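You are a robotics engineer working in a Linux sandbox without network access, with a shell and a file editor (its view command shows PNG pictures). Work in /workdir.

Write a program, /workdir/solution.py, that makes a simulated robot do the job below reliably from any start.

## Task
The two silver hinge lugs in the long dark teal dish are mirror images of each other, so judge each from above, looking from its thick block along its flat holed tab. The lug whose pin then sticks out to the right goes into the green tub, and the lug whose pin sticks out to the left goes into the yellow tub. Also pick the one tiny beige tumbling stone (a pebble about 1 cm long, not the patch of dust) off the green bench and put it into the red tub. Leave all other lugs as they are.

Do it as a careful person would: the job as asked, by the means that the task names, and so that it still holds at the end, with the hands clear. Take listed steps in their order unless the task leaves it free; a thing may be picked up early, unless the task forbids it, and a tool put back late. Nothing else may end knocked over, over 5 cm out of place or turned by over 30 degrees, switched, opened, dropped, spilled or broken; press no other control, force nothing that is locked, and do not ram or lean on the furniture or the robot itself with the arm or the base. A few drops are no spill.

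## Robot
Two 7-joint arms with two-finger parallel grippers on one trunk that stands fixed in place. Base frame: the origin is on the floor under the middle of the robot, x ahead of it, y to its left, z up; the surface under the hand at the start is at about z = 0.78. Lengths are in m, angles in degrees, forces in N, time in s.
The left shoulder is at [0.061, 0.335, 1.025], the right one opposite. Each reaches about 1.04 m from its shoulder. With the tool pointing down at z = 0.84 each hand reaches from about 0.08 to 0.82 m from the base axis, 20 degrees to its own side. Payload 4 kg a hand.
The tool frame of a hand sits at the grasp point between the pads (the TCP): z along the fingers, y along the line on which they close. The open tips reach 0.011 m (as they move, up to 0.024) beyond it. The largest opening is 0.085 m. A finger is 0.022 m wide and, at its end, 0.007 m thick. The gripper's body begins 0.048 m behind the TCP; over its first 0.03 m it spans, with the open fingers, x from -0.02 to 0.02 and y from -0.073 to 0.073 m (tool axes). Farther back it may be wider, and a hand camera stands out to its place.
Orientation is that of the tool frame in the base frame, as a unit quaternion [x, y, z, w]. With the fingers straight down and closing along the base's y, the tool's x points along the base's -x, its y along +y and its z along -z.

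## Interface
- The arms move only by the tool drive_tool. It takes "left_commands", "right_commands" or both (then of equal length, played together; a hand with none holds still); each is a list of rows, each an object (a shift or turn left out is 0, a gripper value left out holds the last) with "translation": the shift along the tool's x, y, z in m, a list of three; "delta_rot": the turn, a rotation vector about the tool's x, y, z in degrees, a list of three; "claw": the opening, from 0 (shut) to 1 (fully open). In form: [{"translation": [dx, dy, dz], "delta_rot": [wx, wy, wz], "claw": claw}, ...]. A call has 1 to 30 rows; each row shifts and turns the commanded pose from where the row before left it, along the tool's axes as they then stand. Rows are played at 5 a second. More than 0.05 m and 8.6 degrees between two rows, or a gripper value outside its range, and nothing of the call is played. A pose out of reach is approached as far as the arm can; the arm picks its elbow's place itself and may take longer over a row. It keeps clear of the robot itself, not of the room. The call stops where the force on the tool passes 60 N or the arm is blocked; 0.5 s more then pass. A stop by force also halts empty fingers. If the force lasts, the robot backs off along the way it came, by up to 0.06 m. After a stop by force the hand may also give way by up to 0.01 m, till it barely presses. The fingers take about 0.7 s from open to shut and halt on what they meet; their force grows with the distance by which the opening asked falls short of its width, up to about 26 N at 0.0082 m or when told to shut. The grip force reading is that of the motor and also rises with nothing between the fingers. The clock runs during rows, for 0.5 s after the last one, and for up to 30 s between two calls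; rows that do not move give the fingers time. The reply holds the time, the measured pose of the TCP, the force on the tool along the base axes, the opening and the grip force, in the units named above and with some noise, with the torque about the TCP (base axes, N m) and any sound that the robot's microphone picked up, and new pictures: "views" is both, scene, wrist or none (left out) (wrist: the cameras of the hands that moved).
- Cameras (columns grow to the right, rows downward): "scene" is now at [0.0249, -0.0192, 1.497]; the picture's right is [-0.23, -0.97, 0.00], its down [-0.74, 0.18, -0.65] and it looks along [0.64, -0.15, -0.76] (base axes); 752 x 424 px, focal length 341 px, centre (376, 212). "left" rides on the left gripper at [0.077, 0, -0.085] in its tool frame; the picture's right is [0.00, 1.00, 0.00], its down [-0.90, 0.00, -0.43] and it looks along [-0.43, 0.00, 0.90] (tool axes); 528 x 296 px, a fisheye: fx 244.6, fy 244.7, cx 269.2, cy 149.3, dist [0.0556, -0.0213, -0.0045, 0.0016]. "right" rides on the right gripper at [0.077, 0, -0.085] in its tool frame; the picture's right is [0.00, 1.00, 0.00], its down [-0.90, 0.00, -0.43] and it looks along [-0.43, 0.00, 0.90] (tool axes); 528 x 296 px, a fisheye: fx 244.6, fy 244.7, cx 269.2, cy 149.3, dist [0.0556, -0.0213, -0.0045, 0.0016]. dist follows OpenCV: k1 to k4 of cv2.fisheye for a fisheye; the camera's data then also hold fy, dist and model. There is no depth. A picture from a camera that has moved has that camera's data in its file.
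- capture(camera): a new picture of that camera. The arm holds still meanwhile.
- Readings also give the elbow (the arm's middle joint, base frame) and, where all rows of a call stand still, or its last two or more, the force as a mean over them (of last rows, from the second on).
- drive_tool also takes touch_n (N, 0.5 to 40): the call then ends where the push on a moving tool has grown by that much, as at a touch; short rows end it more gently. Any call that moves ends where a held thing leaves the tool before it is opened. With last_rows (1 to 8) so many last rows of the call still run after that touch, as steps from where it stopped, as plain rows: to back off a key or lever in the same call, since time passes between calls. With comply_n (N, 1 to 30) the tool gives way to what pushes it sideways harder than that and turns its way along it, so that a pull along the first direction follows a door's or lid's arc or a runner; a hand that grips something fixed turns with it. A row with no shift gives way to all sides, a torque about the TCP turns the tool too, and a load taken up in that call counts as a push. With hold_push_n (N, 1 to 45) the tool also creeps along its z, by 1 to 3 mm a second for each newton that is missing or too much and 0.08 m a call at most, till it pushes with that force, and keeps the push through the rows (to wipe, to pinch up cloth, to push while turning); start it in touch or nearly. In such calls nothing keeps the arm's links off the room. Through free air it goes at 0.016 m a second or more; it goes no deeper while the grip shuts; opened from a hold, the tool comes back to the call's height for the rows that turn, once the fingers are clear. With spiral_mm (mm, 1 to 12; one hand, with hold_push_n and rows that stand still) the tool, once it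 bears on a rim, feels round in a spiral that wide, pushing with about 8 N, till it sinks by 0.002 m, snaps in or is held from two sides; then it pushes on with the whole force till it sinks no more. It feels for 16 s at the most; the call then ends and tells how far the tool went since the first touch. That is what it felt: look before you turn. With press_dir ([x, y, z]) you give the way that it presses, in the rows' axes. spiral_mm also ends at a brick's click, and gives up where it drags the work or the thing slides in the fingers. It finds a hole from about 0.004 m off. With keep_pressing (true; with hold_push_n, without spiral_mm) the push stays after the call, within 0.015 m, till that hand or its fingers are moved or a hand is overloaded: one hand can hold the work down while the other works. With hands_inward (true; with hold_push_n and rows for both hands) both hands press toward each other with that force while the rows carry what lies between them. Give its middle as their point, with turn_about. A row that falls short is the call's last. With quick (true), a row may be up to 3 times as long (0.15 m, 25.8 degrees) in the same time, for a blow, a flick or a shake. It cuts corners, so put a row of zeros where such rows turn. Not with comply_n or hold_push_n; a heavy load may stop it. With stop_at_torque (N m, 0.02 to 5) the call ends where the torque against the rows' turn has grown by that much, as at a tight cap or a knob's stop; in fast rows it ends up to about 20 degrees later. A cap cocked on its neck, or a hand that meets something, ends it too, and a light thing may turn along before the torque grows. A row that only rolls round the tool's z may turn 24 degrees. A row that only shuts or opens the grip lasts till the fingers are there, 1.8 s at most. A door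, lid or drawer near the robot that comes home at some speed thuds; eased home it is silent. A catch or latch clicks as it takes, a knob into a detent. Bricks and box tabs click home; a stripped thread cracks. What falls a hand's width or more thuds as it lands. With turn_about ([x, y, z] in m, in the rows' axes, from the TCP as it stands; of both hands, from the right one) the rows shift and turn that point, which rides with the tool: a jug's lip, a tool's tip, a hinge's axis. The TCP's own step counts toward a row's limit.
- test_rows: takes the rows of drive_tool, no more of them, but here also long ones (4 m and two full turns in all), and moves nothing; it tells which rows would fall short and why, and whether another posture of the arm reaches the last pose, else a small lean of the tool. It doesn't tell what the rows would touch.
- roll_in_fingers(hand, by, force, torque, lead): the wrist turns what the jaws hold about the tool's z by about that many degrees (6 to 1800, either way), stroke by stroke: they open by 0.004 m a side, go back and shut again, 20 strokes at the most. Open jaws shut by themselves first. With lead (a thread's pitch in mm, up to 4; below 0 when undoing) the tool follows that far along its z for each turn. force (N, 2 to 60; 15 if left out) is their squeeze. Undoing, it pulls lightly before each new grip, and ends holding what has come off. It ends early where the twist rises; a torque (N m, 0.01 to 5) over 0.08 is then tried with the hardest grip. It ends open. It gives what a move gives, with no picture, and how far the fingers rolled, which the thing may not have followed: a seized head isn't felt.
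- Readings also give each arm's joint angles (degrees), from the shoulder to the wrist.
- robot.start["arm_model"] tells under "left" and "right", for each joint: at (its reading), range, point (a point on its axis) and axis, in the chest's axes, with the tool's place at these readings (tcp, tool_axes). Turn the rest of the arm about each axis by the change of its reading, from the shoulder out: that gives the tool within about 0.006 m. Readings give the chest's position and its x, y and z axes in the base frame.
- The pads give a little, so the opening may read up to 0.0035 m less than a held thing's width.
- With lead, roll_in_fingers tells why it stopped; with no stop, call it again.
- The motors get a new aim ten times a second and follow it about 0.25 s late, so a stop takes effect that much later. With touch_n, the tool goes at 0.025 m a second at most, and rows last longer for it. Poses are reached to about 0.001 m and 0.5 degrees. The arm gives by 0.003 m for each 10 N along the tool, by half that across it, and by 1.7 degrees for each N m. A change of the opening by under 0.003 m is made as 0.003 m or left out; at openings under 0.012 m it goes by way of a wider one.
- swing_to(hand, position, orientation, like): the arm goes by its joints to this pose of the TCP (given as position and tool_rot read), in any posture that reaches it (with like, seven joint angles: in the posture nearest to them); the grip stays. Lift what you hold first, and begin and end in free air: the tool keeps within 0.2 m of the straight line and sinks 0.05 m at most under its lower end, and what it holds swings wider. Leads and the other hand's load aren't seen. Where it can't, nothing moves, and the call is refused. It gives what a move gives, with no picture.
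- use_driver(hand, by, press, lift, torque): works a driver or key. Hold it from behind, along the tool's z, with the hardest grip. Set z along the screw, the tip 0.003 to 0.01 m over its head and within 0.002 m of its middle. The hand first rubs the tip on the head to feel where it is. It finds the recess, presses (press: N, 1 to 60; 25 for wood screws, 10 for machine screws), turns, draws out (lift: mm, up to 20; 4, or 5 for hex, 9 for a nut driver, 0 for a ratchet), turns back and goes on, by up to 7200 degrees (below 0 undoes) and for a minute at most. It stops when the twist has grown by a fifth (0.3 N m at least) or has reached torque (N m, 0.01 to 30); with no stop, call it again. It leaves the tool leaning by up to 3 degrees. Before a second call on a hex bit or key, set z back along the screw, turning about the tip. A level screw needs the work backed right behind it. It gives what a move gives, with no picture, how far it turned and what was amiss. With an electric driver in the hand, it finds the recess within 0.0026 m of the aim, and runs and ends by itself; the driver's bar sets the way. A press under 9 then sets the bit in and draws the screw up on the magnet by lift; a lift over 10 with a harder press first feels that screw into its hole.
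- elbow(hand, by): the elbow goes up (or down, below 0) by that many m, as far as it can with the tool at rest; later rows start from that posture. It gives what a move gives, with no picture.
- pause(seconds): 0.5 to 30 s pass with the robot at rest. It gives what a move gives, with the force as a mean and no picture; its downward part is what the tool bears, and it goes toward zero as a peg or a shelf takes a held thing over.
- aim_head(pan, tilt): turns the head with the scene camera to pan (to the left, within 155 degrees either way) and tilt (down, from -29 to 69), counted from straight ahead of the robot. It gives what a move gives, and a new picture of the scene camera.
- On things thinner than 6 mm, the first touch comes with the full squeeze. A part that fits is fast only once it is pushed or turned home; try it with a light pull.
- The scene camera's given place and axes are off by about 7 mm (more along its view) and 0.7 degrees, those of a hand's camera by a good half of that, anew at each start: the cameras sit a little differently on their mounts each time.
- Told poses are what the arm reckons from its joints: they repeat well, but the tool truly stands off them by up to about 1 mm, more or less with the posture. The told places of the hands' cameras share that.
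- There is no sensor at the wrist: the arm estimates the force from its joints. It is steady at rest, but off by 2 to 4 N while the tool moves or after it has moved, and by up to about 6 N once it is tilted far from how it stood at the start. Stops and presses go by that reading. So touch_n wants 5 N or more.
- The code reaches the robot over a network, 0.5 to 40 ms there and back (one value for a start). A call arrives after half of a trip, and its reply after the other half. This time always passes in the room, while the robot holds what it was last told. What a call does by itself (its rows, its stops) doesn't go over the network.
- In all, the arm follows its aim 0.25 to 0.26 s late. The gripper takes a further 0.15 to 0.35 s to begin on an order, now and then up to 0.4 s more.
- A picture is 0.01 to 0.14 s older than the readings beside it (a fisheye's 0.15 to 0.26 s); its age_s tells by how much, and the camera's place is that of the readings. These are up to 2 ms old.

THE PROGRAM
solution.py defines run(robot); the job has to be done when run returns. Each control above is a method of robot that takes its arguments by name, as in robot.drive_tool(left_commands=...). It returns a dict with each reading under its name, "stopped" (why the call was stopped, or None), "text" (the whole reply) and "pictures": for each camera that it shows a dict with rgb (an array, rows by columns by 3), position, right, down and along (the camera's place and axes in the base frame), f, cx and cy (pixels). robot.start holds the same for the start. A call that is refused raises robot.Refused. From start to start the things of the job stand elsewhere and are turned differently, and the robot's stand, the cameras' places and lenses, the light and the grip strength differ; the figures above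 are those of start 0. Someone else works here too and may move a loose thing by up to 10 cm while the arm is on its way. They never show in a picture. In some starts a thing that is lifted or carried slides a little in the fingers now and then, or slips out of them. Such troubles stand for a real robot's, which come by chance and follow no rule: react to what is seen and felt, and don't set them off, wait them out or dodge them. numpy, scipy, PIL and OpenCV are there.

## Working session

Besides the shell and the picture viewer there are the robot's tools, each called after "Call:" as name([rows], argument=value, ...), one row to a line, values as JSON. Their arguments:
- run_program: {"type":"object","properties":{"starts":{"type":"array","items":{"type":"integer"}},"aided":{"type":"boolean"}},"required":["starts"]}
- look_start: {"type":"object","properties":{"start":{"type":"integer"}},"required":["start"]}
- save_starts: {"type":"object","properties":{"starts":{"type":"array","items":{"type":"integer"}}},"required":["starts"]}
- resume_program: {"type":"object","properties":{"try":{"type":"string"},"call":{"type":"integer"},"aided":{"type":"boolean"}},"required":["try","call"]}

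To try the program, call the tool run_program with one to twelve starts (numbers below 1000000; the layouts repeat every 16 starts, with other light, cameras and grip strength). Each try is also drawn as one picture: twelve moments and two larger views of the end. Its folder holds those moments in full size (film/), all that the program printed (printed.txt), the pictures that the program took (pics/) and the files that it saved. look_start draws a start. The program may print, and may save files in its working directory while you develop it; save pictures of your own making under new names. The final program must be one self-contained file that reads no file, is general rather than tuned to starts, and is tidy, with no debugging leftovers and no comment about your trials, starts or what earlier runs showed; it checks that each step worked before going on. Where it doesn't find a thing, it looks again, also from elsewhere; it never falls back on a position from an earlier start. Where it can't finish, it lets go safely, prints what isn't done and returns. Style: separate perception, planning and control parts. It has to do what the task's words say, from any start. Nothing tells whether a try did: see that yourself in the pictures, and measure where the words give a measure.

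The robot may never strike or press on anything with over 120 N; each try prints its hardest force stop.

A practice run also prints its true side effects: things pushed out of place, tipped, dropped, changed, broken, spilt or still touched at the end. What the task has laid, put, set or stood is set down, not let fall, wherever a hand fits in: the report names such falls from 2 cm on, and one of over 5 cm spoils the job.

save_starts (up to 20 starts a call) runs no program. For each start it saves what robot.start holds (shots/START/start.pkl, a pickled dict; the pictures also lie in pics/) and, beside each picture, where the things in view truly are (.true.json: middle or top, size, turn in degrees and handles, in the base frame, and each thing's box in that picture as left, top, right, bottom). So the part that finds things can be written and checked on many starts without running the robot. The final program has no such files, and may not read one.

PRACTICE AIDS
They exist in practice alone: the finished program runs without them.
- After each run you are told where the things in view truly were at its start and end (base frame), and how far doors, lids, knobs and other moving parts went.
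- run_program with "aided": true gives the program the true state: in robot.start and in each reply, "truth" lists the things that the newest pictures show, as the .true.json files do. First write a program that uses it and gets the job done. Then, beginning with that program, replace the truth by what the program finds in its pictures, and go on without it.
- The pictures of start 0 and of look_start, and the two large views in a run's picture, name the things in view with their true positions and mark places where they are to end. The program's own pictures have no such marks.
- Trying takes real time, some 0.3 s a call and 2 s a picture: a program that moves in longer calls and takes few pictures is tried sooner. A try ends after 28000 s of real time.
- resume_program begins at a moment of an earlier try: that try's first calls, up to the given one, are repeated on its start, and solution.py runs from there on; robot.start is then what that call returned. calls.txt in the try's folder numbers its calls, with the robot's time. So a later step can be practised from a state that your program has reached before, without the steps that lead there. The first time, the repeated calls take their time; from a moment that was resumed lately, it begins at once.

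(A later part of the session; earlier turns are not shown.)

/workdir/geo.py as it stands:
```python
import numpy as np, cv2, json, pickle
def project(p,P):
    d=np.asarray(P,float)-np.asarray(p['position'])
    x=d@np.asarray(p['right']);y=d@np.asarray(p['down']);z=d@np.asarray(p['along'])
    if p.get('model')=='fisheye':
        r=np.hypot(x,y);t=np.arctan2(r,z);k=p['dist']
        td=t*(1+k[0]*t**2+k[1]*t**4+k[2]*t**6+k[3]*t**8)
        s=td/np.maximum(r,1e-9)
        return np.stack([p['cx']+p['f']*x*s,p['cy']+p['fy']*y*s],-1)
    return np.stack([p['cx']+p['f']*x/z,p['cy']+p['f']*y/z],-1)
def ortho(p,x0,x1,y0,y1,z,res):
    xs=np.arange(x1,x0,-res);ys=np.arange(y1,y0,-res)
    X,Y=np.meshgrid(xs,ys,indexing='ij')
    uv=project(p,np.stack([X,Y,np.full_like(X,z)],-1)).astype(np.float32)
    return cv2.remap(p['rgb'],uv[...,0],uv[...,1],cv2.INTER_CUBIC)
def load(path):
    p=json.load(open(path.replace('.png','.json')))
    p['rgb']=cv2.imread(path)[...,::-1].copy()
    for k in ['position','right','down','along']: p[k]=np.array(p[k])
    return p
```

View /tmp/o.png

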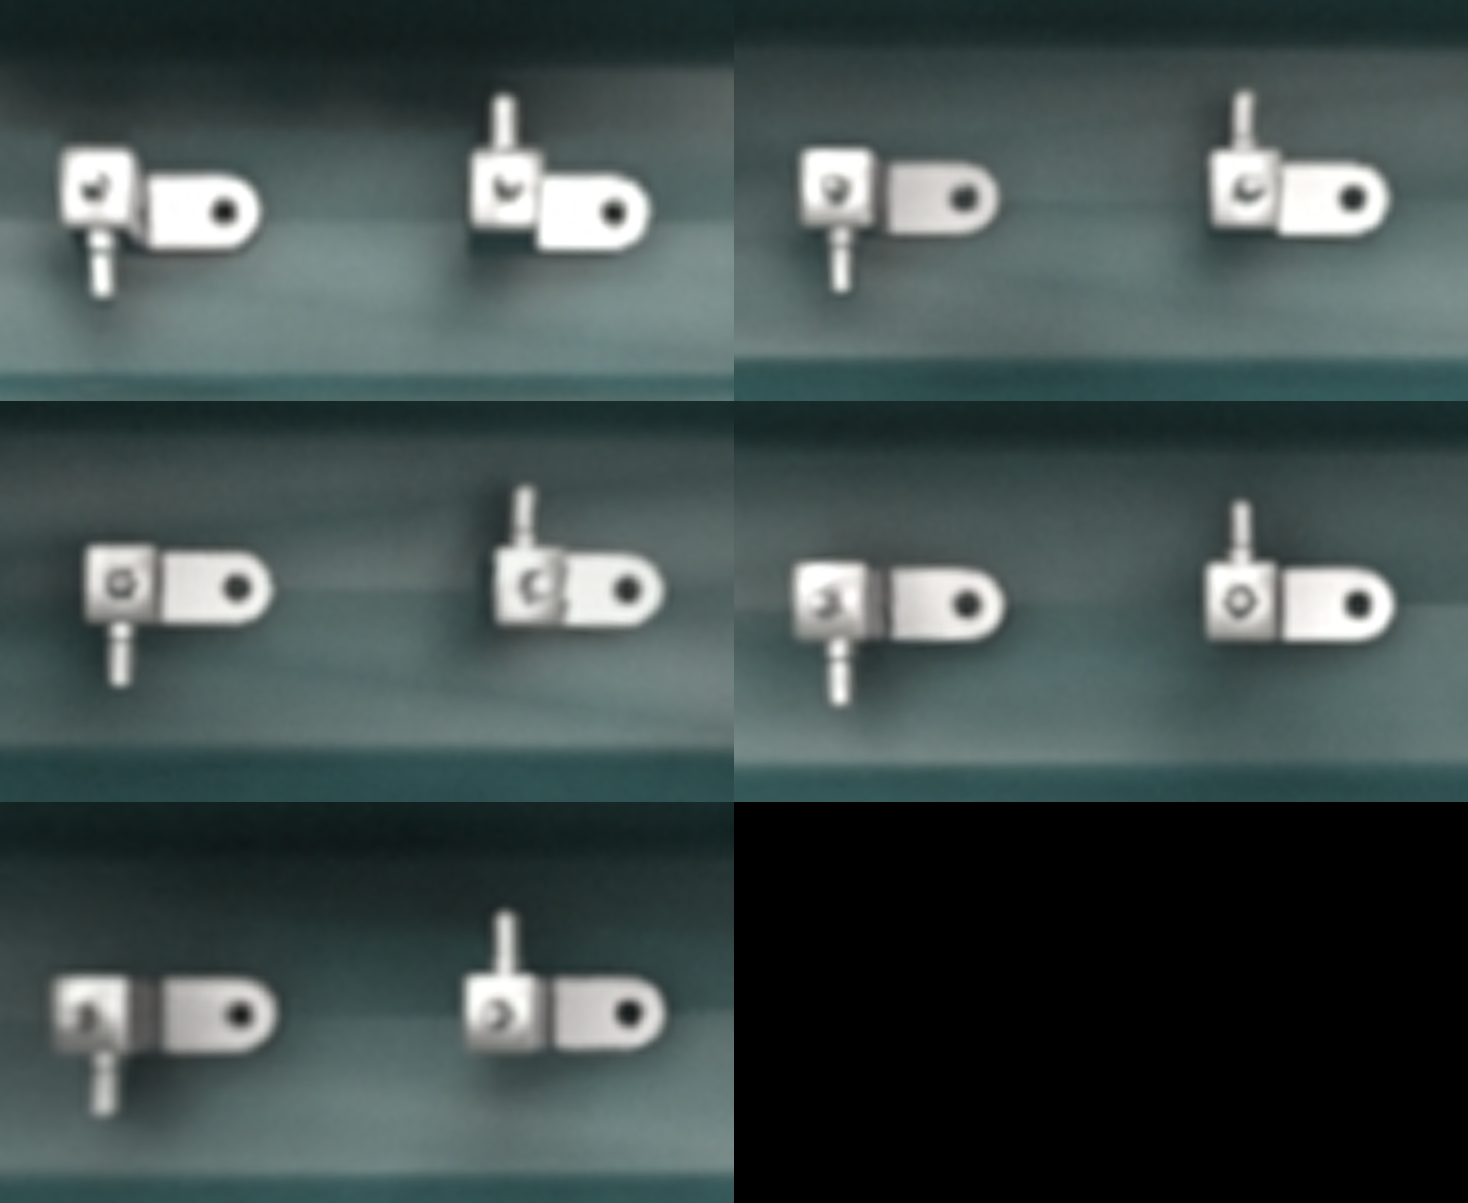

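```bash
cd /workdir; python3 -c "
from geo import *
from scipy.spatial.transform import Rotation as Rot
ims=[]
for s in range(16):
    d=pickle.load(open(f'shots/{s}/start.pkl','rb'))
    for h in ['left','right']:
        p=d['pictures'][h];R=Rot.from_quat(d[h+'_tool_rot']).inv()
        print(s,h,np.round(R.apply(p['position']-np.array(d[h+'_position'])),4),np.round(R.apply(p['along']),3),p['f'],p['cx'],p['cy'],p['rgb'].shape,p.get('model'),p.get('dist'))
    ims.append(cv2.resize(d['pictures']['right']['rgb'],None,fx=.75,fy=.75,interpolation=cv2.INTER_AREA))
W=np.vstack([np.hstack(ims[i*4:i*4+4]) for i in range(4)])
cv2.imwrite('/tmp/o.png',W[...,::-1])
"
```

```text
0 left [ 0.0772  0.0004 -0.0843] [-0.429  0.     0.904] 244.6 269.2 149.3 (296, 528, 3) fisheye [ 0.0556 -0.0213 -0.0045  0.0016]
0 right [ 0.0773 -0.0008 -0.0845] [-0.428  0.     0.904] 244.6 269.2 149.3 (296, 528, 3) fisheye [ 0.0556 -0.0213 -0.0045  0.0016]
1 left [ 0.0766 -0.0002 -0.0846] [-0.429 -0.001  0.903] 244.6 269.2 149.3 (296, 528, 3) fisheye [ 0.0556 -0.0213 -0.0045  0.0016]
1 right [ 0.0761  0.0002 -0.0845] [-0.429  0.001  0.903] 244.6 269.2 149.3 (296, 528, 3) fisheye [ 0.0556 -0.0213 -0.0045  0.0016]
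2 left [ 0.0776  0.0002 -0.0847] [-0.43   0.001  0.903] 244.6 269.2 149.3 (296, 528, 3) fisheye [ 0.0556 -0.0213 -0.0045  0.0016]
2 right [ 0.0777 -0.001  -0.0843] [-0.43  -0.001  0.903] 244.6 269.2 149.3 (296, 528, 3) fisheye [ 0.0556 -0.0213 -0.0045  0.0016]
3 left [ 0.0761 -0.0003 -0.0845] [-0.429  0.     0.903] 244.6 269.2 149.3 (296, 528, 3) fisheye [ 0.0556 -0.0213 -0.0045  0.0016]
3 right [ 0.0758  0.0009 -0.0842] [-0.429  0.     0.903] 244.6 269.2 149.3 (296, 528, 3) fisheye [ 0.0556 -0.0213 -0.0045  0.0016]
4 left [ 0.0768 -0.0006 -0.0846] [-0.43  -0.001  0.903] 244.6 269.2 149.3 (296, 528, 3) fisheye [ 0.0556 -0.0213 -0.0045  0.0016]
4 right [ 0.0758  0.     -0.0846] [-0.432  0.     0.902] 244.6 269.2 149.3 (296, 528, 3) fisheye [ 0.0556 -0.0213 -0.0045  0.0016]
5 left [ 0.0765 -0.0009 -0.0847] [-0.429 -0.     0.903] 244.6 269.2 149.3 (296, 528, 3) fisheye [ 0.0556 -0.0213 -0.0045  0.0016]
5 right [ 0.0758 -0.0002 -0.0846] [-0.429 -0.001  0.903] 244.6 269.2 149.3 (296, 528, 3) fisheye [ 0.0556 -0.0213 -0.0045  0.0016]
6 left [ 0.0762  0.0002 -0.0842] [-0.43  -0.     0.903] 244.6 269.2 149.3 (296, 528, 3) fisheye [ 0.0556 -0.0213 -0.0045  0.0016]
6 right [ 0.0771  0.0011 -0.0845] [-0.429  0.001  0.903] 244.6 269.2 149.3 (296, 528, 3) fisheye [ 0.0556 -0.0213 -0.0045  0.0016]
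7 left [ 0.077   0.0004 -0.0843] [-0.429  0.     0.903] 244.6 269.2 149.3 (296, 528, 3) fisheye [ 0.0556 -0.0213 -0.0045  0.0016]
7 right [ 0.0772 -0.0006 -0.0835] [-0.429 -0.001  0.903] 244.6 269.2 149.3 (296, 528, 3) fisheye [ 0.0556 -0.0213 -0.0045  0.0016]
8 left [ 0.0776 -0.0001 -0.0845] [-0.431  0.001  0.902] 244.6 269.2 149.3 (296, 528, 3) fisheye [ 0.0556 -0.0213 -0.0045  0.0016]
8 right [ 0.0766 -0.0013 -0.0844] [-0.43   0.001  0.903] 244.6 269.2 149.3 (296, 528, 3) fisheye [ 0.0556 -0.0213 -0.0045  0.0016]
9 left [ 0.0765  0.0005 -0.0844] [-0.43  -0.     0.903] 244.6 269.2 149.3 (296, 528, 3) fisheye [ 0.0556 -0.0213 -0.0045  0.0016]
9 right [ 0.0779  0.001  -0.0843] [-0.429 -0.001  0.903] 244.6 269.2 149.3 (296, 528, 3) fisheye [ 0.0556 -0.0213 -0.0045  0.0016]
10 left [ 0.0773  0.0004 -0.0846] [-0.432  0.     0.902] 244.6 269.2 149.3 (296, 528, 3) fisheye [ 0.0556 -0.0213 -0.0045  0.0016]
10 right [ 0.0775 -0.0005 -0.0846] [-0.431 -0.001  0.902] 244.6 269.2 149.3 (296, 528, 3) fisheye [ 0.0556 -0.0213 -0.0045  0.0016]
11 left [ 0.0774  0.0001 -0.0847] [-0.431 -0.     0.902] 244.6 269.2 149.3 (296, 528, 3) fisheye [ 0.0556 -0.0213 -0.0045  0.0016]
11 right [ 0.0773 -0.0011 -0.0845] [-0.43   0.001  0.903] 244.6 269.2 149.3 (296, 528, 3) fisheye [ 0.0556 -0.0213 -0.0045  0.0016]
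12 left [ 0.0763 -0.0004 -0.0844] [-0.43  -0.002  0.903] 244.6 269.2 149.3 (296, 528, 3) fisheye [ 0.0556 -0.0213 -0.0045  0.0016]
12 right [ 0.0756  0.0001 -0.0845] [-0.431 -0.002  0.902] 244.6 269.2 149.3 (296, 528, 3) fisheye [ 0.0556 -0.0213 -0.0045  0.0016]
13 left [ 0.0769  0.0008 -0.0844] [-0.429  0.001  0.903] 244.6 269.2 149.3 (296, 528, 3) fisheye [ 0.0556 -0.0213 -0.0045  0.0016]
13 right [ 0.0782 -0.0001 -0.0845] [-0.43  -0.     0.903] 244.6 269.2 149.3 (296, 528, 3) fisheye [ 0.0556 -0.0213 -0.0045  0.0016]
14 left [ 0.0778 -0.0005 -0.0844] [-0.432  0.002  0.902] 244.6 269.2 149.3 (296, 528, 3) fisheye [ 0.0556 -0.0213 -0.0045  0.0016]
14 right [ 0.0761 -0.0014 -0.0841] [-0.432  0.001  0.902] 244.6 269.2 149.3 (296, 528, 3) fisheye [ 0.0556 -0.0213 -0.0045  0.0016]
15 left [ 0.0763  0.     -0.0845] [-0.429 -0.001  0.903] 244.6 269.2 149.3 (296, 528, 3) fisheye [ 0.0556 -0.0213 -0.0045  0.0016]
15 right [ 0.0768  0.0013 -0.0844] [-0.428 -0.001  0.904] 244.6 269.2 149.3 (296, 528, 3) fisheye [ 0.0556 -0.0213 -0.0045  0.0016]
```

View /tmp/o.png

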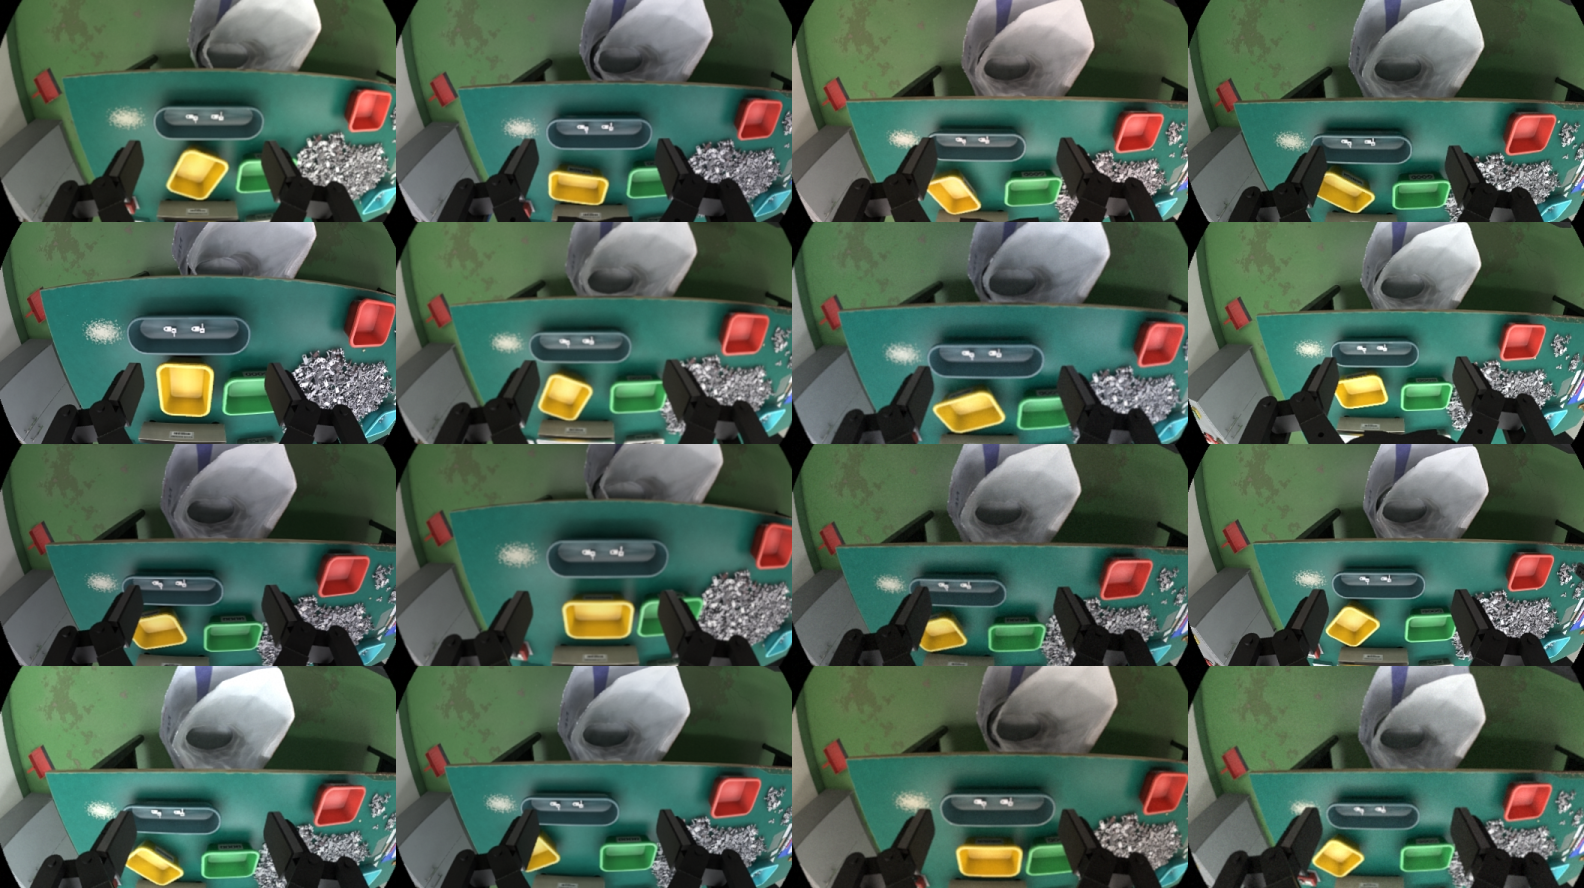

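```bash
cd /workdir; python3 -c "
import pickle
for s in range(16):
    d=pickle.load(open(f'shots/{s}/start.pkl','rb'))
    print(s,d['left_joint angles'],d['right_joint angles'],[k for k in d if 'allow' in k])
"
cat > explore2.py <<'E'
import numpy as np, pickle, cv2
from scipy.spatial.transform import Rotation as Rot
SH={'left':np.array([0.061,0.335,1.025]),'right':np.array([0.061,-0.335,1.025])}
def R_down(yaw=0): return Rot.from_euler('z',yaw,degrees=True)*Rot.from_quat([0,1,0,0])
def R_reach(h,p,yaw):
    d=(p-SH[h])[:2];d/=np.linalg.norm(d)
    for lean in range(0,45,1):
        R=Rot.from_rotvec(np.radians(lean)*np.array([d[1],-d[0],0]))*R_down(yaw)
        if np.linalg.norm(p-0.31*R.apply([0,0,1])-SH[h])<0.705: break
    print('lean',lean)
    return R
def reach(w): return 0.011+np.sqrt(0.0575**2-(w/2-0.0057)**2)-0.0442
class A:
    def __init__(s,robot): s.r=robot; s.last=robot.start; s.log=[]; s.T={}
    def move(s,h,p,R,claw=None,step=0.04,still=0,tag='',**kw):
        p=np.array(p,float)
        p0=np.array(s.last[h+'_position']);R0=Rot.from_quat(s.last[h+'_tool_rot'])
        rv=(R0.inv()*R).as_rotvec()
        n=int(max(1,np.ceil(np.linalg.norm(p-p0)/step),np.ceil(np.degrees(np.linalg.norm(rv))/8)))
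        rows=[]
        for i in range(n):
            Ri=R0*Rot.from_rotvec(rv*i/n)
            r={'translation':Ri.inv().apply((np.array(p)-p0)/n).tolist(),'delta_rot':np.degrees(rv/n).tolist()}
            if claw is not None: r['claw']=claw
            rows.append(r)
        rows+=[{'translation':[0,0,0]}]*still
        s.last=s.r.drive_tool(**{h+'_commands':rows},**kw); s.show(h,tag,p)
        return s.last
    def show(s,h,tag,p=None):
        L=s.last
        print(tag,h[0],'' if p is None else np.round(p,4),L[h+'_position'],L['stopped'],L['time_s'],L[h+'_wrist_force'],L[h+'_gripper_width'],L[h+'_gripper_force'],L.get('sound'))
    def grip(s,h,w):
        s.last=s.r.drive_tool(**{h+'_commands':[{'claw':w/0.085}]}); s.show(h,'grip')
    def cap(s,c,tag=''):
        r=s.r.capture(camera=c); r['tag']=tag; s.log.append(r); s.upd(r['truth']); return r
    def upd(s,T):
        for t in T:
            if t['name']=='hinge lug' and t['centre'][1]>-0.05: continue
            if t['name'] in s.T and np.linalg.norm(np.array(s.T[t['name']]['centre'])-t['centre'])>0.002: print('   moved',t['name'],t['centre'],t['yaw'],t['tilt'])
            s.T[t['name']]=t
def run(robot):
    a=A(robot); a.upd(robot.start['truth']); a.log.append(robot.start)
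    C=lambda n: np.array(a.T[n]['centre'])
    d=(C('hinge lug')+C('mirrored hinge lug'))/2; red=C('scrap tub')
    a.move('right',[d[0]+0.03,d[1],0.97],R_down(),claw=0,still=2);a.cap('right','dish_closed')
    a.grip('right',0.085);a.cap('right','dish_open')
    for lug,tub in [('hinge lug','good tub'),('mirrored hinge lug','mirror tub')]:
        c=C(lug)
        a.move('right',[d[0]+0.03,c[1],0.87],R_down(),claw=0.04/0.085,still=2);a.cap('right','lug')
        c=C(lug); c[0]+=0.005 if lug=='hinge lug' else -0.005
        a.move('right',[c[0],c[1],0.84],R_down(),still=2);a.cap('right','lug_low')
        a.move('right',[c[0],c[1],0.784+reach(0.04)+0.005],R_down(),still=2)
        a.move('right',[c[0],c[1],0.784+reach(0.04)-0.006],R_down(),step=0.001,touch_n=5,tag='touch')
        print(a.last['text'][:200])
        z=a.last['right_position'][2]; print('floor',z-reach(0.04))
        a.move('right',[c[0],c[1],0.784+reach(0.028)+0.0007],R_down(),still=1)
        a.grip('right',0.0);a.cap('right','gripped')
        a.move('right',[c[0],c[1],0.88],R_down(),step=0.02);a.cap('right','lifted')
        t=C(tub); yaw=(a.T[tub]['yaw']+90+20)%180-20
        R=R_reach('right',np.array([t[0],t[1],0.81]),yaw)
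        tip=np.array([t[0],t[1],0.783]);ax=R.apply([0,0,1])
        a.move('right',tip-0.024*ax+[0,0,0.08],R,step=0.025);a.cap('right','tub');a.cap('scene','tub')
        a.move('right',tip-0.024*ax+[0,0,0.012],R,step=0.02,still=2)
        a.move('right',tip-0.024*ax+[0,0,-0.008],R,step=0.0015,touch_n=5,tag='touch')
        a.cap('right','down')
        a.grip('right',0.04)
        a.move('right',tip-0.024*ax+[0,0,0.08],R,step=0.02);a.cap('right','released')
    a.move('right',[d[0]-0.05,d[1],1.0],R_down())
    a.move('left',[red[0]+0.06,red[1]+0.15,1.0],R_down(),claw=0,still=2);a.cap('left','survey_closed')
    a.grip('left',0.085);a.cap('left','survey_open')
    a.move('left',[red[0]+0.10,red[1]+0.10,0.9],R_down(),claw=0,still=2);a.cap('left','s1')
    if 'tumbling stone' not in a.T:
        a.move('left',[red[0]+0.06,red[1]+0.25,0.9],R_down(),claw=0,still=2);a.cap('left','s2')
    c=C('tumbling stone');print('stone',a.T['tumbling stone'],np.round(c-red,3))
    a.move('left',[c[0]+0.03,c[1],0.88],R_down(),claw=0.022/0.085,still=2);a.cap('left','stone')
    pickle.dump(a.log,open('log.pkl','wb'))
E
cp explore2.py solution.py
```

```text
0 [14.1, 20.9, -25.1, 72.4, 8.7, 88.5, 142.1] [39.8, 25.0, 67.7, 81.2, -23.0, 88.9, -153.6] []
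1 [1.1, 19.1, -37.0, 79.7, 11.4, 85.0, 142.5] [-43.4, 33.8, -85.1, 83.9, 33.7, 92.3, 140.5] []
2 [13.4, 20.6, -24.1, 78.0, 8.2, 83.2, 142.9] [-23.5, 18.4, -61.1, 85.8, 16.1, 85.2, 142.4] []
3 [4.2, 16.7, -29.9, 78.6, 8.2, 86.9, 146.5] [-14.7, 18.3, -52.2, 84.8, 14.5, 84.0, 142.4] []
4 [24.9, 14.1, -21.0, 73.5, 5.0, 93.3, 134.9] [-34.4, 33.7, -75.7, 84.2, 32.7, 86.9, 139.5] []
5 [-9.6, 15.1, -42.3, 83.8, 10.2, 85.0, 147.4] [-24.2, 18.2, -62.6, 82.5, 16.1, 88.8, 142.5] []
6 [26.6, 8.1, -11.1, 78.8, 1.6, 93.2, 142.4] [-33.1, 26.4, -63.5, 85.8, 23.6, 82.3, 148.8] []
7 [8.4, 18.2, -28.2, 72.8, 8.5, 91.0, 144.8] [-8.1, 12.9, -38.7, 74.7, 8.1, 95.2, 150.8] []
8 [-7.6, 14.4, -40.2, 78.0, 9.3, 90.9, 148.4] [-8.8, 17.7, -44.9, 84.1, 12.5, 83.3, 143.8] []
9 [5.9, 16.0, -26.7, 80.3, 7.1, 85.4, 147.7] [-32.6, 28.4, -67.2, 83.2, 26.2, 85.4, 145.9] []
10 [5.4, 14.5, -26.1, 73.3, 6.4, 93.6, 149.6] [-29.4, 20.4, -69.6, 85.9, 19.0, 86.7, 139.9] []
11 [8.4, 17.4, -24.1, 86.5, 7.1, 77.6, 147.0] [-21.9, 12.5, -51.9, 81.5, 9.9, 90.6, 150.8] []
12 [7.5, 18.1, -29.0, 73.9, 8.6, 90.2, 144.8] [-35.2, 20.1, -74.0, 88.8, 19.4, 85.6, 140.6] []
13 [-11.5, 12.5, -41.7, 76.5, 8.4, 93.9, 151.0] [-10.5, 17.2, -46.7, 82.3, 12.5, 85.9, 144.2] []
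14 [42.5, 12.3, 3.5, 76.8, -0.8, 90.9, 141.0] [-43.9, 31.9, -79.8, 89.1, 31.5, 85.4, 143.0] []
15 [18.9, 22.6, -21.8, 68.5, 8.2, 90.4, 141.0] [-48.9, 22.1, -89.9, 87.0, 22.2, 92.5, 140.1] []
```

Call:
run_program(starts=[0], aided=true)

```text
start 0: the program crashed; ended at 8 s after 10 calls; force stops 0; side effects: none; picture: runs/003_start0/film.png
truly, at the start (base frame, m): hinge lug middle [0.605, -0.32, 0.792], turned -90.0 degrees; good tub middle [0.77, -0.18, 0.807], turned -90.0 degrees; mirrored hinge lug middle [0.615, -0.38, 0.792], turned -90.0 degrees; mirror tub middle [0.766, -0.371, 0.807], turned -25.0 degrees; scrap tub middle [0.575, 0.12, 0.807], turned -90.0 degrees; dark teal weighing dish middle [0.61, -0.34, 0.802], turned -90.0 degrees; hinge lug middle [0.675, 0.048, 0.798], turned -35.0 degrees; hinge lug middle [0.679, 0.03, 0.793], turned -19.0 degrees; hinge lug middle [0.676, 0.06, 0.788], turned -56.0 degrees; hinge lug middle [0.689, 0.083, 0.794], turned -132.0 degrees; hinge lug middle [0.689, 0.018, 0.8], turned 131.0 degrees; hinge lug middle [0.69, -0.013, 0.808], turned 80.0 degrees; hinge lug middle [0.701, 0.06, 0.796], turned 23.0 degrees; hinge lug middle [0.686, 0.018, 0.79], turned -140.0 degrees; hinge lug middle [0.707, 0.032, 0.808], turned 140.0 degrees; hinge lug middle [0.713, 0.059, 0.793], turned 137.0 degrees
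truly, at the end (base frame, m): hinge lug middle [0.605, -0.32, 0.792], turned -90.0 degrees; good tub middle [0.77, -0.18, 0.807], turned -90.0 degrees; mirrored hinge lug middle [0.615, -0.38, 0.792], turned -90.0 degrees; mirror tub middle [0.766, -0.371, 0.807], turned -25.0 degrees; scrap tub middle [0.575, 0.12, 0.807], turned -90.0 degrees; hinge lug middle [0.688, -0.039, 0.808], turned 158.0 degrees; hinge lug middle [0.694, -0.036, 0.802], turned 34.0 degrees; hinge lug middle [0.712, -0.037, 0.814], turned 107.0 degrees; hinge lug middle [0.69, -0.013, 0.808], turned 80.0 degrees; hinge lug middle [0.697, -0.047, 0.781], turned -154.0 degrees; hinge lug middle [0.68, -0.024, 0.781], turned 114.0 degrees; hinge lug middle [0.732, -0.063, 0.806], turned -125.0 degrees; hinge lug middle [0.712, -0.005, 0.803], turned 97.0 degrees; hinge lug middle [0.719, -0.049, 0.793], turned -81.0 degrees; hinge lug middle [0.695, -0.012, 0.796], turned -36.0 degrees; hinge lug middle [0.732, -0.065, 0.796], turned 138.0 degrees
 r [ 0.64 -0.35  0.97] [0.6399, -0.3502, 0.9698] None 1.9 [-0.2, -0.1, 2.0] 0.0 14.9 None
   moved hinge lug [0.732, -0.065, 0.796] 138.0 34
   moved hinge lug [0.732, -0.063, 0.806] -125.0 118
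   moved hinge lug [0.746, -0.058, 0.795] 113.0 90
   moved hinge lug [0.732, -0.056, 0.785] -127.0 143
   moved hinge lug [0.772, -0.065, 0.786] -73.0 140
grip r  [0.6399, -0.3502, 0.97] None 3.5 [-0.2, -0.1, 2.0] 0.0851 0.1 None
   moved hinge lug [0.605, -0.32, 0.792] -90.0 0
   moved hinge lug [0.732, -0.065, 0.796] 138.0 34
   moved hinge lug [0.732, -0.063, 0.806] -125.0 118
   moved hinge lug [0.746, -0.058, 0.795] 113.0 90
   moved hinge lug [0.732, -0.056, 0.785] -127.0 143
   moved hinge lug [0.772, -0.065, 0.786] -73.0 140
 r [ 0.64  -0.065  0.87 ] [0.6401, -0.0635, 0.8713] None 6.1 [0.5, 0.0, 0.6] 0.0405 0.0 None
   moved hinge lug [0.605, -0.32, 0.792] -90.0 0
   moved hinge lug [0.732, -0.063, 0.806] -125.0 118
   moved hinge lug [0.732, -0.065, 0.796] 138.0 34
 r [ 0.737 -0.065  0.84 ] [0.6617, -0.0645, 0.8636] None 7.4 [-0.3, 0.6, 1.6] 0.0405 0.0 None
   moved hinge lug [0.605, -0.32, 0.792] -90.0 0
   moved hinge lug [0.732, -0.063, 0.806] -125.0 118
   moved hinge lug [0.732, -0.065, 0.796] 138.0 34
 r [ 0.737  -0.065   0.8115] [0.6625, -0.0644, 0.8626] None 8.1 [-0.5, 0.2, 1.3] 0.0405 0.1 None
Traceback (most recent call last):
  File "solution.py", line 53, in run
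    a.move('right',[c[0],c[1],0.784+reach(0.04)-0.006],R_down(),step=0.001,touch_n=5,tag='touch')
    ~~~~~~^^^^^^^^^^^^^^^^^^^^^^^^^^^^^^^^^^^^^^^^^^^^^^^^^^^^^^^^^^^^^^^^^^^^^^^^^^^^^^^^^^^^^^^
  File "solution.py", line 27, in move
    s.last=s.r.drive_tool(**{h+'_commands':rows},**kw); s.show(h,tag,p)
           ~~~~~~~~~~~~~~^^^^^^^^^^^^^^^^^^^^^^^^^^^^^
Refused: the rows must be a list of 1 to 30 entries
```

```bash
cd /workdir; python3 - <<'E'
s=open('explore2.py').read()
s=s.replace("if t['name']=='hinge lug' and t['centre'][1]>-0.05: continue",
"""if t['name']=='hinge lug':
                if 'hinge lug' not in s.T and t['centre'][1]>-0.2: continue
                if 'good tub' in s.T and t['centre'][1]>s.T['good tub']['centre'][1]+0.05: continue""")
s=s.replace("        print(tag,h[0]","        if not L['text'].startswith('time_s'): print('   TEXT',L['text'].split('time_s')[0])\n        print(tag,h[0]")
s=s.replace("            print(a.last['text'][:200])\n","").replace("        print(a.last['text'][:200])\n","")
s=s.replace("    a.move('right',[d[0]+0.03,d[1],0.97]","    a.move('left',[0.42,0.35,1.05],R_down())\n    a.move('right',[d[0]+0.03,d[1],0.97]")
open('explore2.py','w').write(s)
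E
cp explore2.py solution.py
```

```text
(no output)
```

Call:
run_program(starts=[0], aided=true)

```text
start 0: the program ran to its end; ended at 53 s after 54 calls; force stops 0; side effects: lug tip was dropped, not set down; hinge lug was let fall 8 cm into its place; picture: runs/004_start0/film.png
truly, at the start (base frame, m): hinge lug middle [0.605, -0.32, 0.792], turned -90.0 degrees; good tub middle [0.77, -0.18, 0.807], turned -90.0 degrees; mirrored hinge lug middle [0.615, -0.38, 0.792], turned -90.0 degrees; mirror tub middle [0.766, -0.371, 0.807], turned -25.0 degrees; scrap tub middle [0.575, 0.12, 0.807], turned -90.0 degrees; dark teal weighing dish middle [0.61, -0.34, 0.802], turned -90.0 degrees; hinge lug middle [0.675, 0.048, 0.798], turned -35.0 degrees; hinge lug middle [0.679, 0.03, 0.793], turned -19.0 degrees; hinge lug middle [0.676, 0.06, 0.788], turned -56.0 degrees; hinge lug middle [0.689, 0.083, 0.794], turned -132.0 degrees; hinge lug middle [0.689, 0.018, 0.8], turned 131.0 degrees; hinge lug middle [0.69, -0.013, 0.808], turned 80.0 degrees; hinge lug middle [0.701, 0.06, 0.796], turned 23.0 degrees; hinge lug middle [0.686, 0.018, 0.79], turned -140.0 degrees; hinge lug middle [0.707, 0.032, 0.808], turned 140.0 degrees; hinge lug middle [0.713, 0.059, 0.793], turned 137.0 degrees
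truly, at the end (base frame, m): hinge lug middle [0.693, -0.266, 0.788], turned -95.0 degrees; good tub middle [0.77, -0.18, 0.807], turned -90.0 degrees; mirror tub middle [0.802, -0.451, 0.807], turned -26.0 degrees; tumbling stone middle [0.606, 0.272, 0.783], turned 156.0 degrees; scrap tub middle [0.575, 0.12, 0.807], turned -90.0 degrees; hinge lug middle [0.603, 0.341, 0.799], turned -160.0 degrees; hinge lug middle [0.627, 0.348, 0.793], turned 38.0 degrees; hinge lug middle [0.615, 0.328, 0.79], turned -74.0 degrees; hinge lug middle [0.588, 0.333, 0.794], turned 135.0 degrees; hinge lug middle [0.617, 0.357, 0.807], turned 88.0 degrees; hinge lug middle [0.633, 0.356, 0.782], turned 29.0 degrees; hinge lug middle [0.58, 0.338, 0.788], turned 67.0 degrees; hinge lug middle [0.622, 0.368, 0.783], turned 34.0 degrees; hinge lug middle [0.606, 0.363, 0.788], turned 98.0 degrees; hinge lug middle [0.584, 0.347, 0.792], turned -84.0 degrees; hinge lug middle [0.747, 0.275, 0.795], turned -9.0 degrees
truly, parts that move: count key slides from 0 (shut) to 5 (open) mm: -0 at the start, -0 to -0 on the way, -0 at the end; reset key slides from 0 (shut) to 5 (open) mm: -0 at the start, -0 to -0 on the way, -0 at the end
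r  [0.768, -0.1804, 0.8087] None 22.8 [-1.4, 0.0, 3.3] 0.0401 0.0 None
 r [ 0.768  -0.1804  0.8869] [0.7675, -0.1808, 0.8763] None 24.2 [-1.9, 0.3, 2.0] 0.0401 0.1 None
 r [ 0.64 -0.38  0.87] [0.6399, -0.3796, 0.8714] None 26.4 [0.1, -0.5, 1.9] 0.0401 0.0 None
 r [ 0.61 -0.38  0.84] [0.6102, -0.3801, 0.8402] None 27.8 [-0.4, -0.5, 2.1] 0.0401 0.0 None
 r [ 0.61   -0.38    0.8115] [0.6095, -0.3796, 0.8115] None 28.9 [-0.6, 0.5, 1.9] 0.0401 0.1 None
touch r [ 0.61   -0.38    0.8005] [0.6094, -0.3791, 0.8065] stopped in row 10 (right hand): the force on the tool changed by as much as was asked; the commanded pose now lies on the row's line, as far along as the tool got 31.4 [-0.6, -0.1, 2.1] 0.0401 0.0 None
floor 0.784006553347813
 r [ 0.61   -0.38    0.8084] [0.6102, -0.3804, 0.8084] None 32.3 [-0.3, 1.2, 1.1] 0.0401 0.0 None
grip r  [0.6101, -0.3804, 0.8085] None 33.6 [-0.1, 1.3, 1.8] 0.0276 25.6 None
 r [ 0.61 -0.38  0.88] [0.6102, -0.3803, 0.8801] None 34.9 [-0.5, 0.6, 1.5] 0.0276 25.6 None
   moved mirrored hinge lug [0.615, -0.381, 0.864] -90.0 0
lean 10
 r [ 0.7979 -0.4504  0.8866] [0.7986, -0.4495, 0.885] None 37.2 [-1.4, -0.3, 1.8] 0.0276 26.0 None
   moved mirrored hinge lug [0.804, -0.446, 0.869] -26.0 10
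 r [ 0.7979 -0.4504  0.8186] [0.7973, -0.4507, 0.8191] None 38.9 [-0.9, 0.5, 1.3] 0.0276 26.3 None
touch r [ 0.7979 -0.4504  0.7986] [0.7977, -0.4497, 0.8107] stopped in row 10 (right hand): the force on the tool changed by as much as was asked; the commanded pose now lies on the row's line, as far along as the tool got 41.5 [-1.0, 0.8, 2.2] 0.0276 25.9 None
   moved mirrored hinge lug [0.803, -0.446, 0.795] -26.0 10
grip r  [0.7977, -0.4497, 0.8105] None 42.6 [-0.8, 0.7, 1.5] 0.0405 0.0 None
 r [ 0.7979 -0.4504  0.8866] [0.798, -0.451, 0.8858] None 43.9 [0.5, -0.4, 0.5] 0.0405 0.1 None
   moved mirrored hinge lug [0.805, -0.447, 0.792] -27.0 0
 r [ 0.56 -0.35  1.  ] [0.5599, -0.3501, 1.0011] None 46.2 [0.7, 0.4, 1.2] 0.0405 0.1 None
 l [0.635 0.27  1.   ] [0.6352, 0.2696, 0.9997] None 48.3 [-3.0, -2.5, 0.0] 0.0 21.1 None
grip l  [0.6352, 0.2697, 0.9999] None 49.8 [-2.9, -2.5, 0.1] 0.0851 0.1 None
 l [0.675 0.22  0.9  ] [0.6747, 0.2198, 0.8992] None 51.3 [-2.0, -1.7, -0.1] 0.0 21.3 None
stone {'name': 'tumbling stone', 'centre': [0.606, 0.272, 0.783], 'size': [0.01, 0.007, 0.006], 'yaw': 156.0, 'tilt': 0, 'foot_top_z': [0.78, 0.786]} [ 0.031  0.152 -0.024]
 l [0.636 0.272 0.88 ] [0.6352, 0.2721, 0.8801] None 52.7 [-1.3, -0.6, -0.2] 0.022 0.0 None
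```

```bash
cd /workdir; head -45 runs/004*/printed.txt | cut -c1-220
```

```text
 l [0.42 0.35 1.05] [0.4199, 0.3498, 1.0503] None 2.2 [-0.2, -1.8, 0.3] 0.0851 0.0 None
 r [ 0.64 -0.35  0.97] [0.6407, -0.3503, 0.97] None 4.1 [-1.0, -0.3, 1.5] 0.0 15.0 None
grip r  [0.6405, -0.3498, 0.9696] None 5.6 [-0.6, 0.2, 2.4] 0.0851 0.0 None
 r [ 0.64 -0.32  0.87] [0.6387, -0.3206, 0.8703] None 7.1 [-0.8, -0.2, 1.8] 0.0405 0.0 None
   moved mirror tub [0.793, -0.429, 0.808] -25.0 0
 r [ 0.61 -0.32  0.84] [0.6101, -0.3195, 0.8401] None 8.4 [0.3, -0.4, 1.0] 0.0405 0.0 None
   moved mirror tub [0.802, -0.451, 0.807] -26.0 0
 r [ 0.61   -0.32    0.8115] [0.6096, -0.3199, 0.8112] None 9.5 [0.0, -0.6, 1.5] 0.0405 0.1 None
touch r [ 0.61   -0.32    0.8005] [0.6104, -0.3199, 0.8064] stopped in row 9 (right hand): the force on the tool changed by as much as was asked; the commanded pose now lies on the row's line, as far along as the tool go
floor 0.783906553347813
 r [ 0.61   -0.32    0.8084] [0.6095, -0.3198, 0.8085] None 12.8 [-0.5, 0.0, 0.8] 0.0405 0.0 None
grip r  [0.6097, -0.3199, 0.8085] None 13.9 [-0.3, -0.3, 1.0] 0.0276 25.2 None
 r [ 0.61 -0.32  0.88] [0.6102, -0.3195, 0.8802] None 15.3 [0.5, -0.5, -0.3] 0.0276 26.0 None
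   moved hinge lug [0.606, -0.32, 0.864] -91.0 0
lean 5
 r [ 0.768  -0.1804  0.8869] [0.7145, -0.2274, 0.8848] stopped in row 7 (right hand): the held thing left the tool; the commanded pose is now the measured one 16.9 [-2.1, -1.3, 2.4] 0.0 18.3 None
   moved hinge lug [0.693, -0.266, 0.788] -95.0 0
 r [ 0.768  -0.1804  0.8189] [0.7677, -0.18, 0.8186] None 18.8 [-0.9, -0.4, 1.3] 0.0 18.9 None
touch r [ 0.768  -0.1804  0.7989] [0.768, -0.1804, 0.8088] stopped in row 10 (right hand): the force on the tool changed by as much as was asked; the commanded pose now lies on the row's line, as far along as the tool go
grip r  [0.768, -0.1804, 0.8087] None 22.8 [-1.4, 0.0, 3.3] 0.0401 0.0 None
 r [ 0.768  -0.1804  0.8869] [0.7675, -0.1808, 0.8763] None 24.2 [-1.9, 0.3, 2.0] 0.0401 0.1 None
 r [ 0.64 -0.38  0.87] [0.6399, -0.3796, 0.8714] None 26.4 [0.1, -0.5, 1.9] 0.0401 0.0 None
 r [ 0.61 -0.38  0.84] [0.6102, -0.3801, 0.8402] None 27.8 [-0.4, -0.5, 2.1] 0.0401 0.0 None
 r [ 0.61   -0.38    0.8115] [0.6095, -0.3796, 0.8115] None 28.9 [-0.6, 0.5, 1.9] 0.0401 0.1 None
touch r [ 0.61   -0.38    0.8005] [0.6094, -0.3791, 0.8065] stopped in row 10 (right hand): the force on the tool changed by as much as was asked; the commanded pose now lies on the row's line, as far along as the tool g
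floor 0.784006553347813
 r [ 0.61   -0.38    0.8084] [0.6102, -0.3804, 0.8084] None 32.3 [-0.3, 1.2, 1.1] 0.0401 0.0 None
grip r  [0.6101, -0.3804, 0.8085] None 33.6 [-0.1, 1.3, 1.8] 0.0276 25.6 None
 r [ 0.61 -0.38  0.88] [0.6102, -0.3803, 0.8801] None 34.9 [-0.5, 0.6, 1.5] 0.0276 25.6 None
   moved mirrored hinge lug [0.615, -0.381, 0.864] -90.0 0
lean 10
 r [ 0.7979 -0.4504  0.8866] [0.7986, -0.4495, 0.885] None 37.2 [-1.4, -0.3, 1.8] 0.0276 26.0 None
   moved mirrored hinge lug [0.804, -0.446, 0.869] -26.0 10
 r [ 0.7979 -0.4504  0.8186] [0.7973, -0.4507, 0.8191] None 38.9 [-0.9, 0.5, 1.3] 0.0276 26.3 None
touch r [ 0.7979 -0.4504  0.7986] [0.7977, -0.4497, 0.8107] stopped in row 10 (right hand): the force on the tool changed by as much as was asked; the commanded pose now lies on the row's line, as far along as the tool g
   moved mirrored hinge lug [0.803, -0.446, 0.795] -26.0 10
grip r  [0.7977, -0.4497, 0.8105] None 42.6 [-0.8, 0.7, 1.5] 0.0405 0.0 None
 r [ 0.7979 -0.4504  0.8866] [0.798, -0.451, 0.8858] None 43.9 [0.5, -0.4, 0.5] 0.0405 0.1 None
   moved mirrored hinge lug [0.805, -0.447, 0.792] -27.0 0
 r [ 0.56 -0.35  1.  ] [0.5599, -0.3501, 1.0011] None 46.2 [0.7, 0.4, 1.2] 0.0405 0.1 None
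 l [0.635 0.27  1.   ] [0.6352, 0.2696, 0.9997] None 48.3 [-3.0, -2.5, 0.0] 0.0 21.1 None
grip l  [0.6352, 0.2697, 0.9999] None 49.8 [-2.9, -2.5, 0.1] 0.0851 0.1 None
 l [0.675 0.22  0.9  ] [0.6747, 0.2198, 0.8992] None 51.3 [-2.0, -1.7, -0.1] 0.0 21.3 None
stone {'name': 'tumbling stone', 'centre': [0.606, 0.272, 0.783], 'size': [0.01, 0.007, 0.006], 'yaw': 156.0, 'tilt': 0, 'foot_top_z': [0.78, 0.786]} [ 0.031  0.152 -0.024]
 l [0.636 0.272 0.88 ] [0.6352, 0.2721, 0.8801] None 52.7 [-1.3, -0.6, -0.2] 0.022 0.0 None
```

```bash
cd /workdir; cat > mont.py <<'E'
import sys,pickle,cv2,numpy as np
def montage(ims,cols,path,scale=1.0,labels=None):
    out=[]
    for i,im in enumerate(ims):
        im=np.ascontiguousarray(im)
        if scale!=1: im=cv2.resize(im,None,fx=scale,fy=scale,interpolation=cv2.INTER_AREA if scale<1 else cv2.INTER_CUBIC)
        else: im=im.copy()
        if labels: cv2.putText(im,str(labels[i]),(3,14),0,0.5,(255,255,0),1)
        out.append(im)
    h=max(i.shape[0] for i in out);w=max(i.shape[1] for i in out)
    W=np.zeros((h*((len(out)+cols-1)//cols),w*cols,3),np.uint8)
    for i,im in enumerate(out):
        if im.ndim==2: im=np.dstack([im]*3)
        W[i//cols*h:i//cols*h+im.shape[0],i%cols*w:i%cols*w+im.shape[1]]=im
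    cv2.imwrite(path,W[...,::-1])
E
python3 -c "
from mont import *
L=pickle.load(open('runs/004_start0/log.pkl','rb'))[1:]
A=[(r['tag'],r['pictures']['right']['rgb']) for r in L if 'right' in r['pictures']]
A=[a for a in A if a[0] not in ('dish_open',)]
montage([a[1] for a in A],3,'/tmp/o.png',labels=[a[0] for a in A])
S=[r['pictures']['scene']['rgb'][60:300,300:620] for r in L if 'scene' in r['pictures']]
montage(S,2,'/tmp/s.png',2.4)
"
```

```text
(no output)
```

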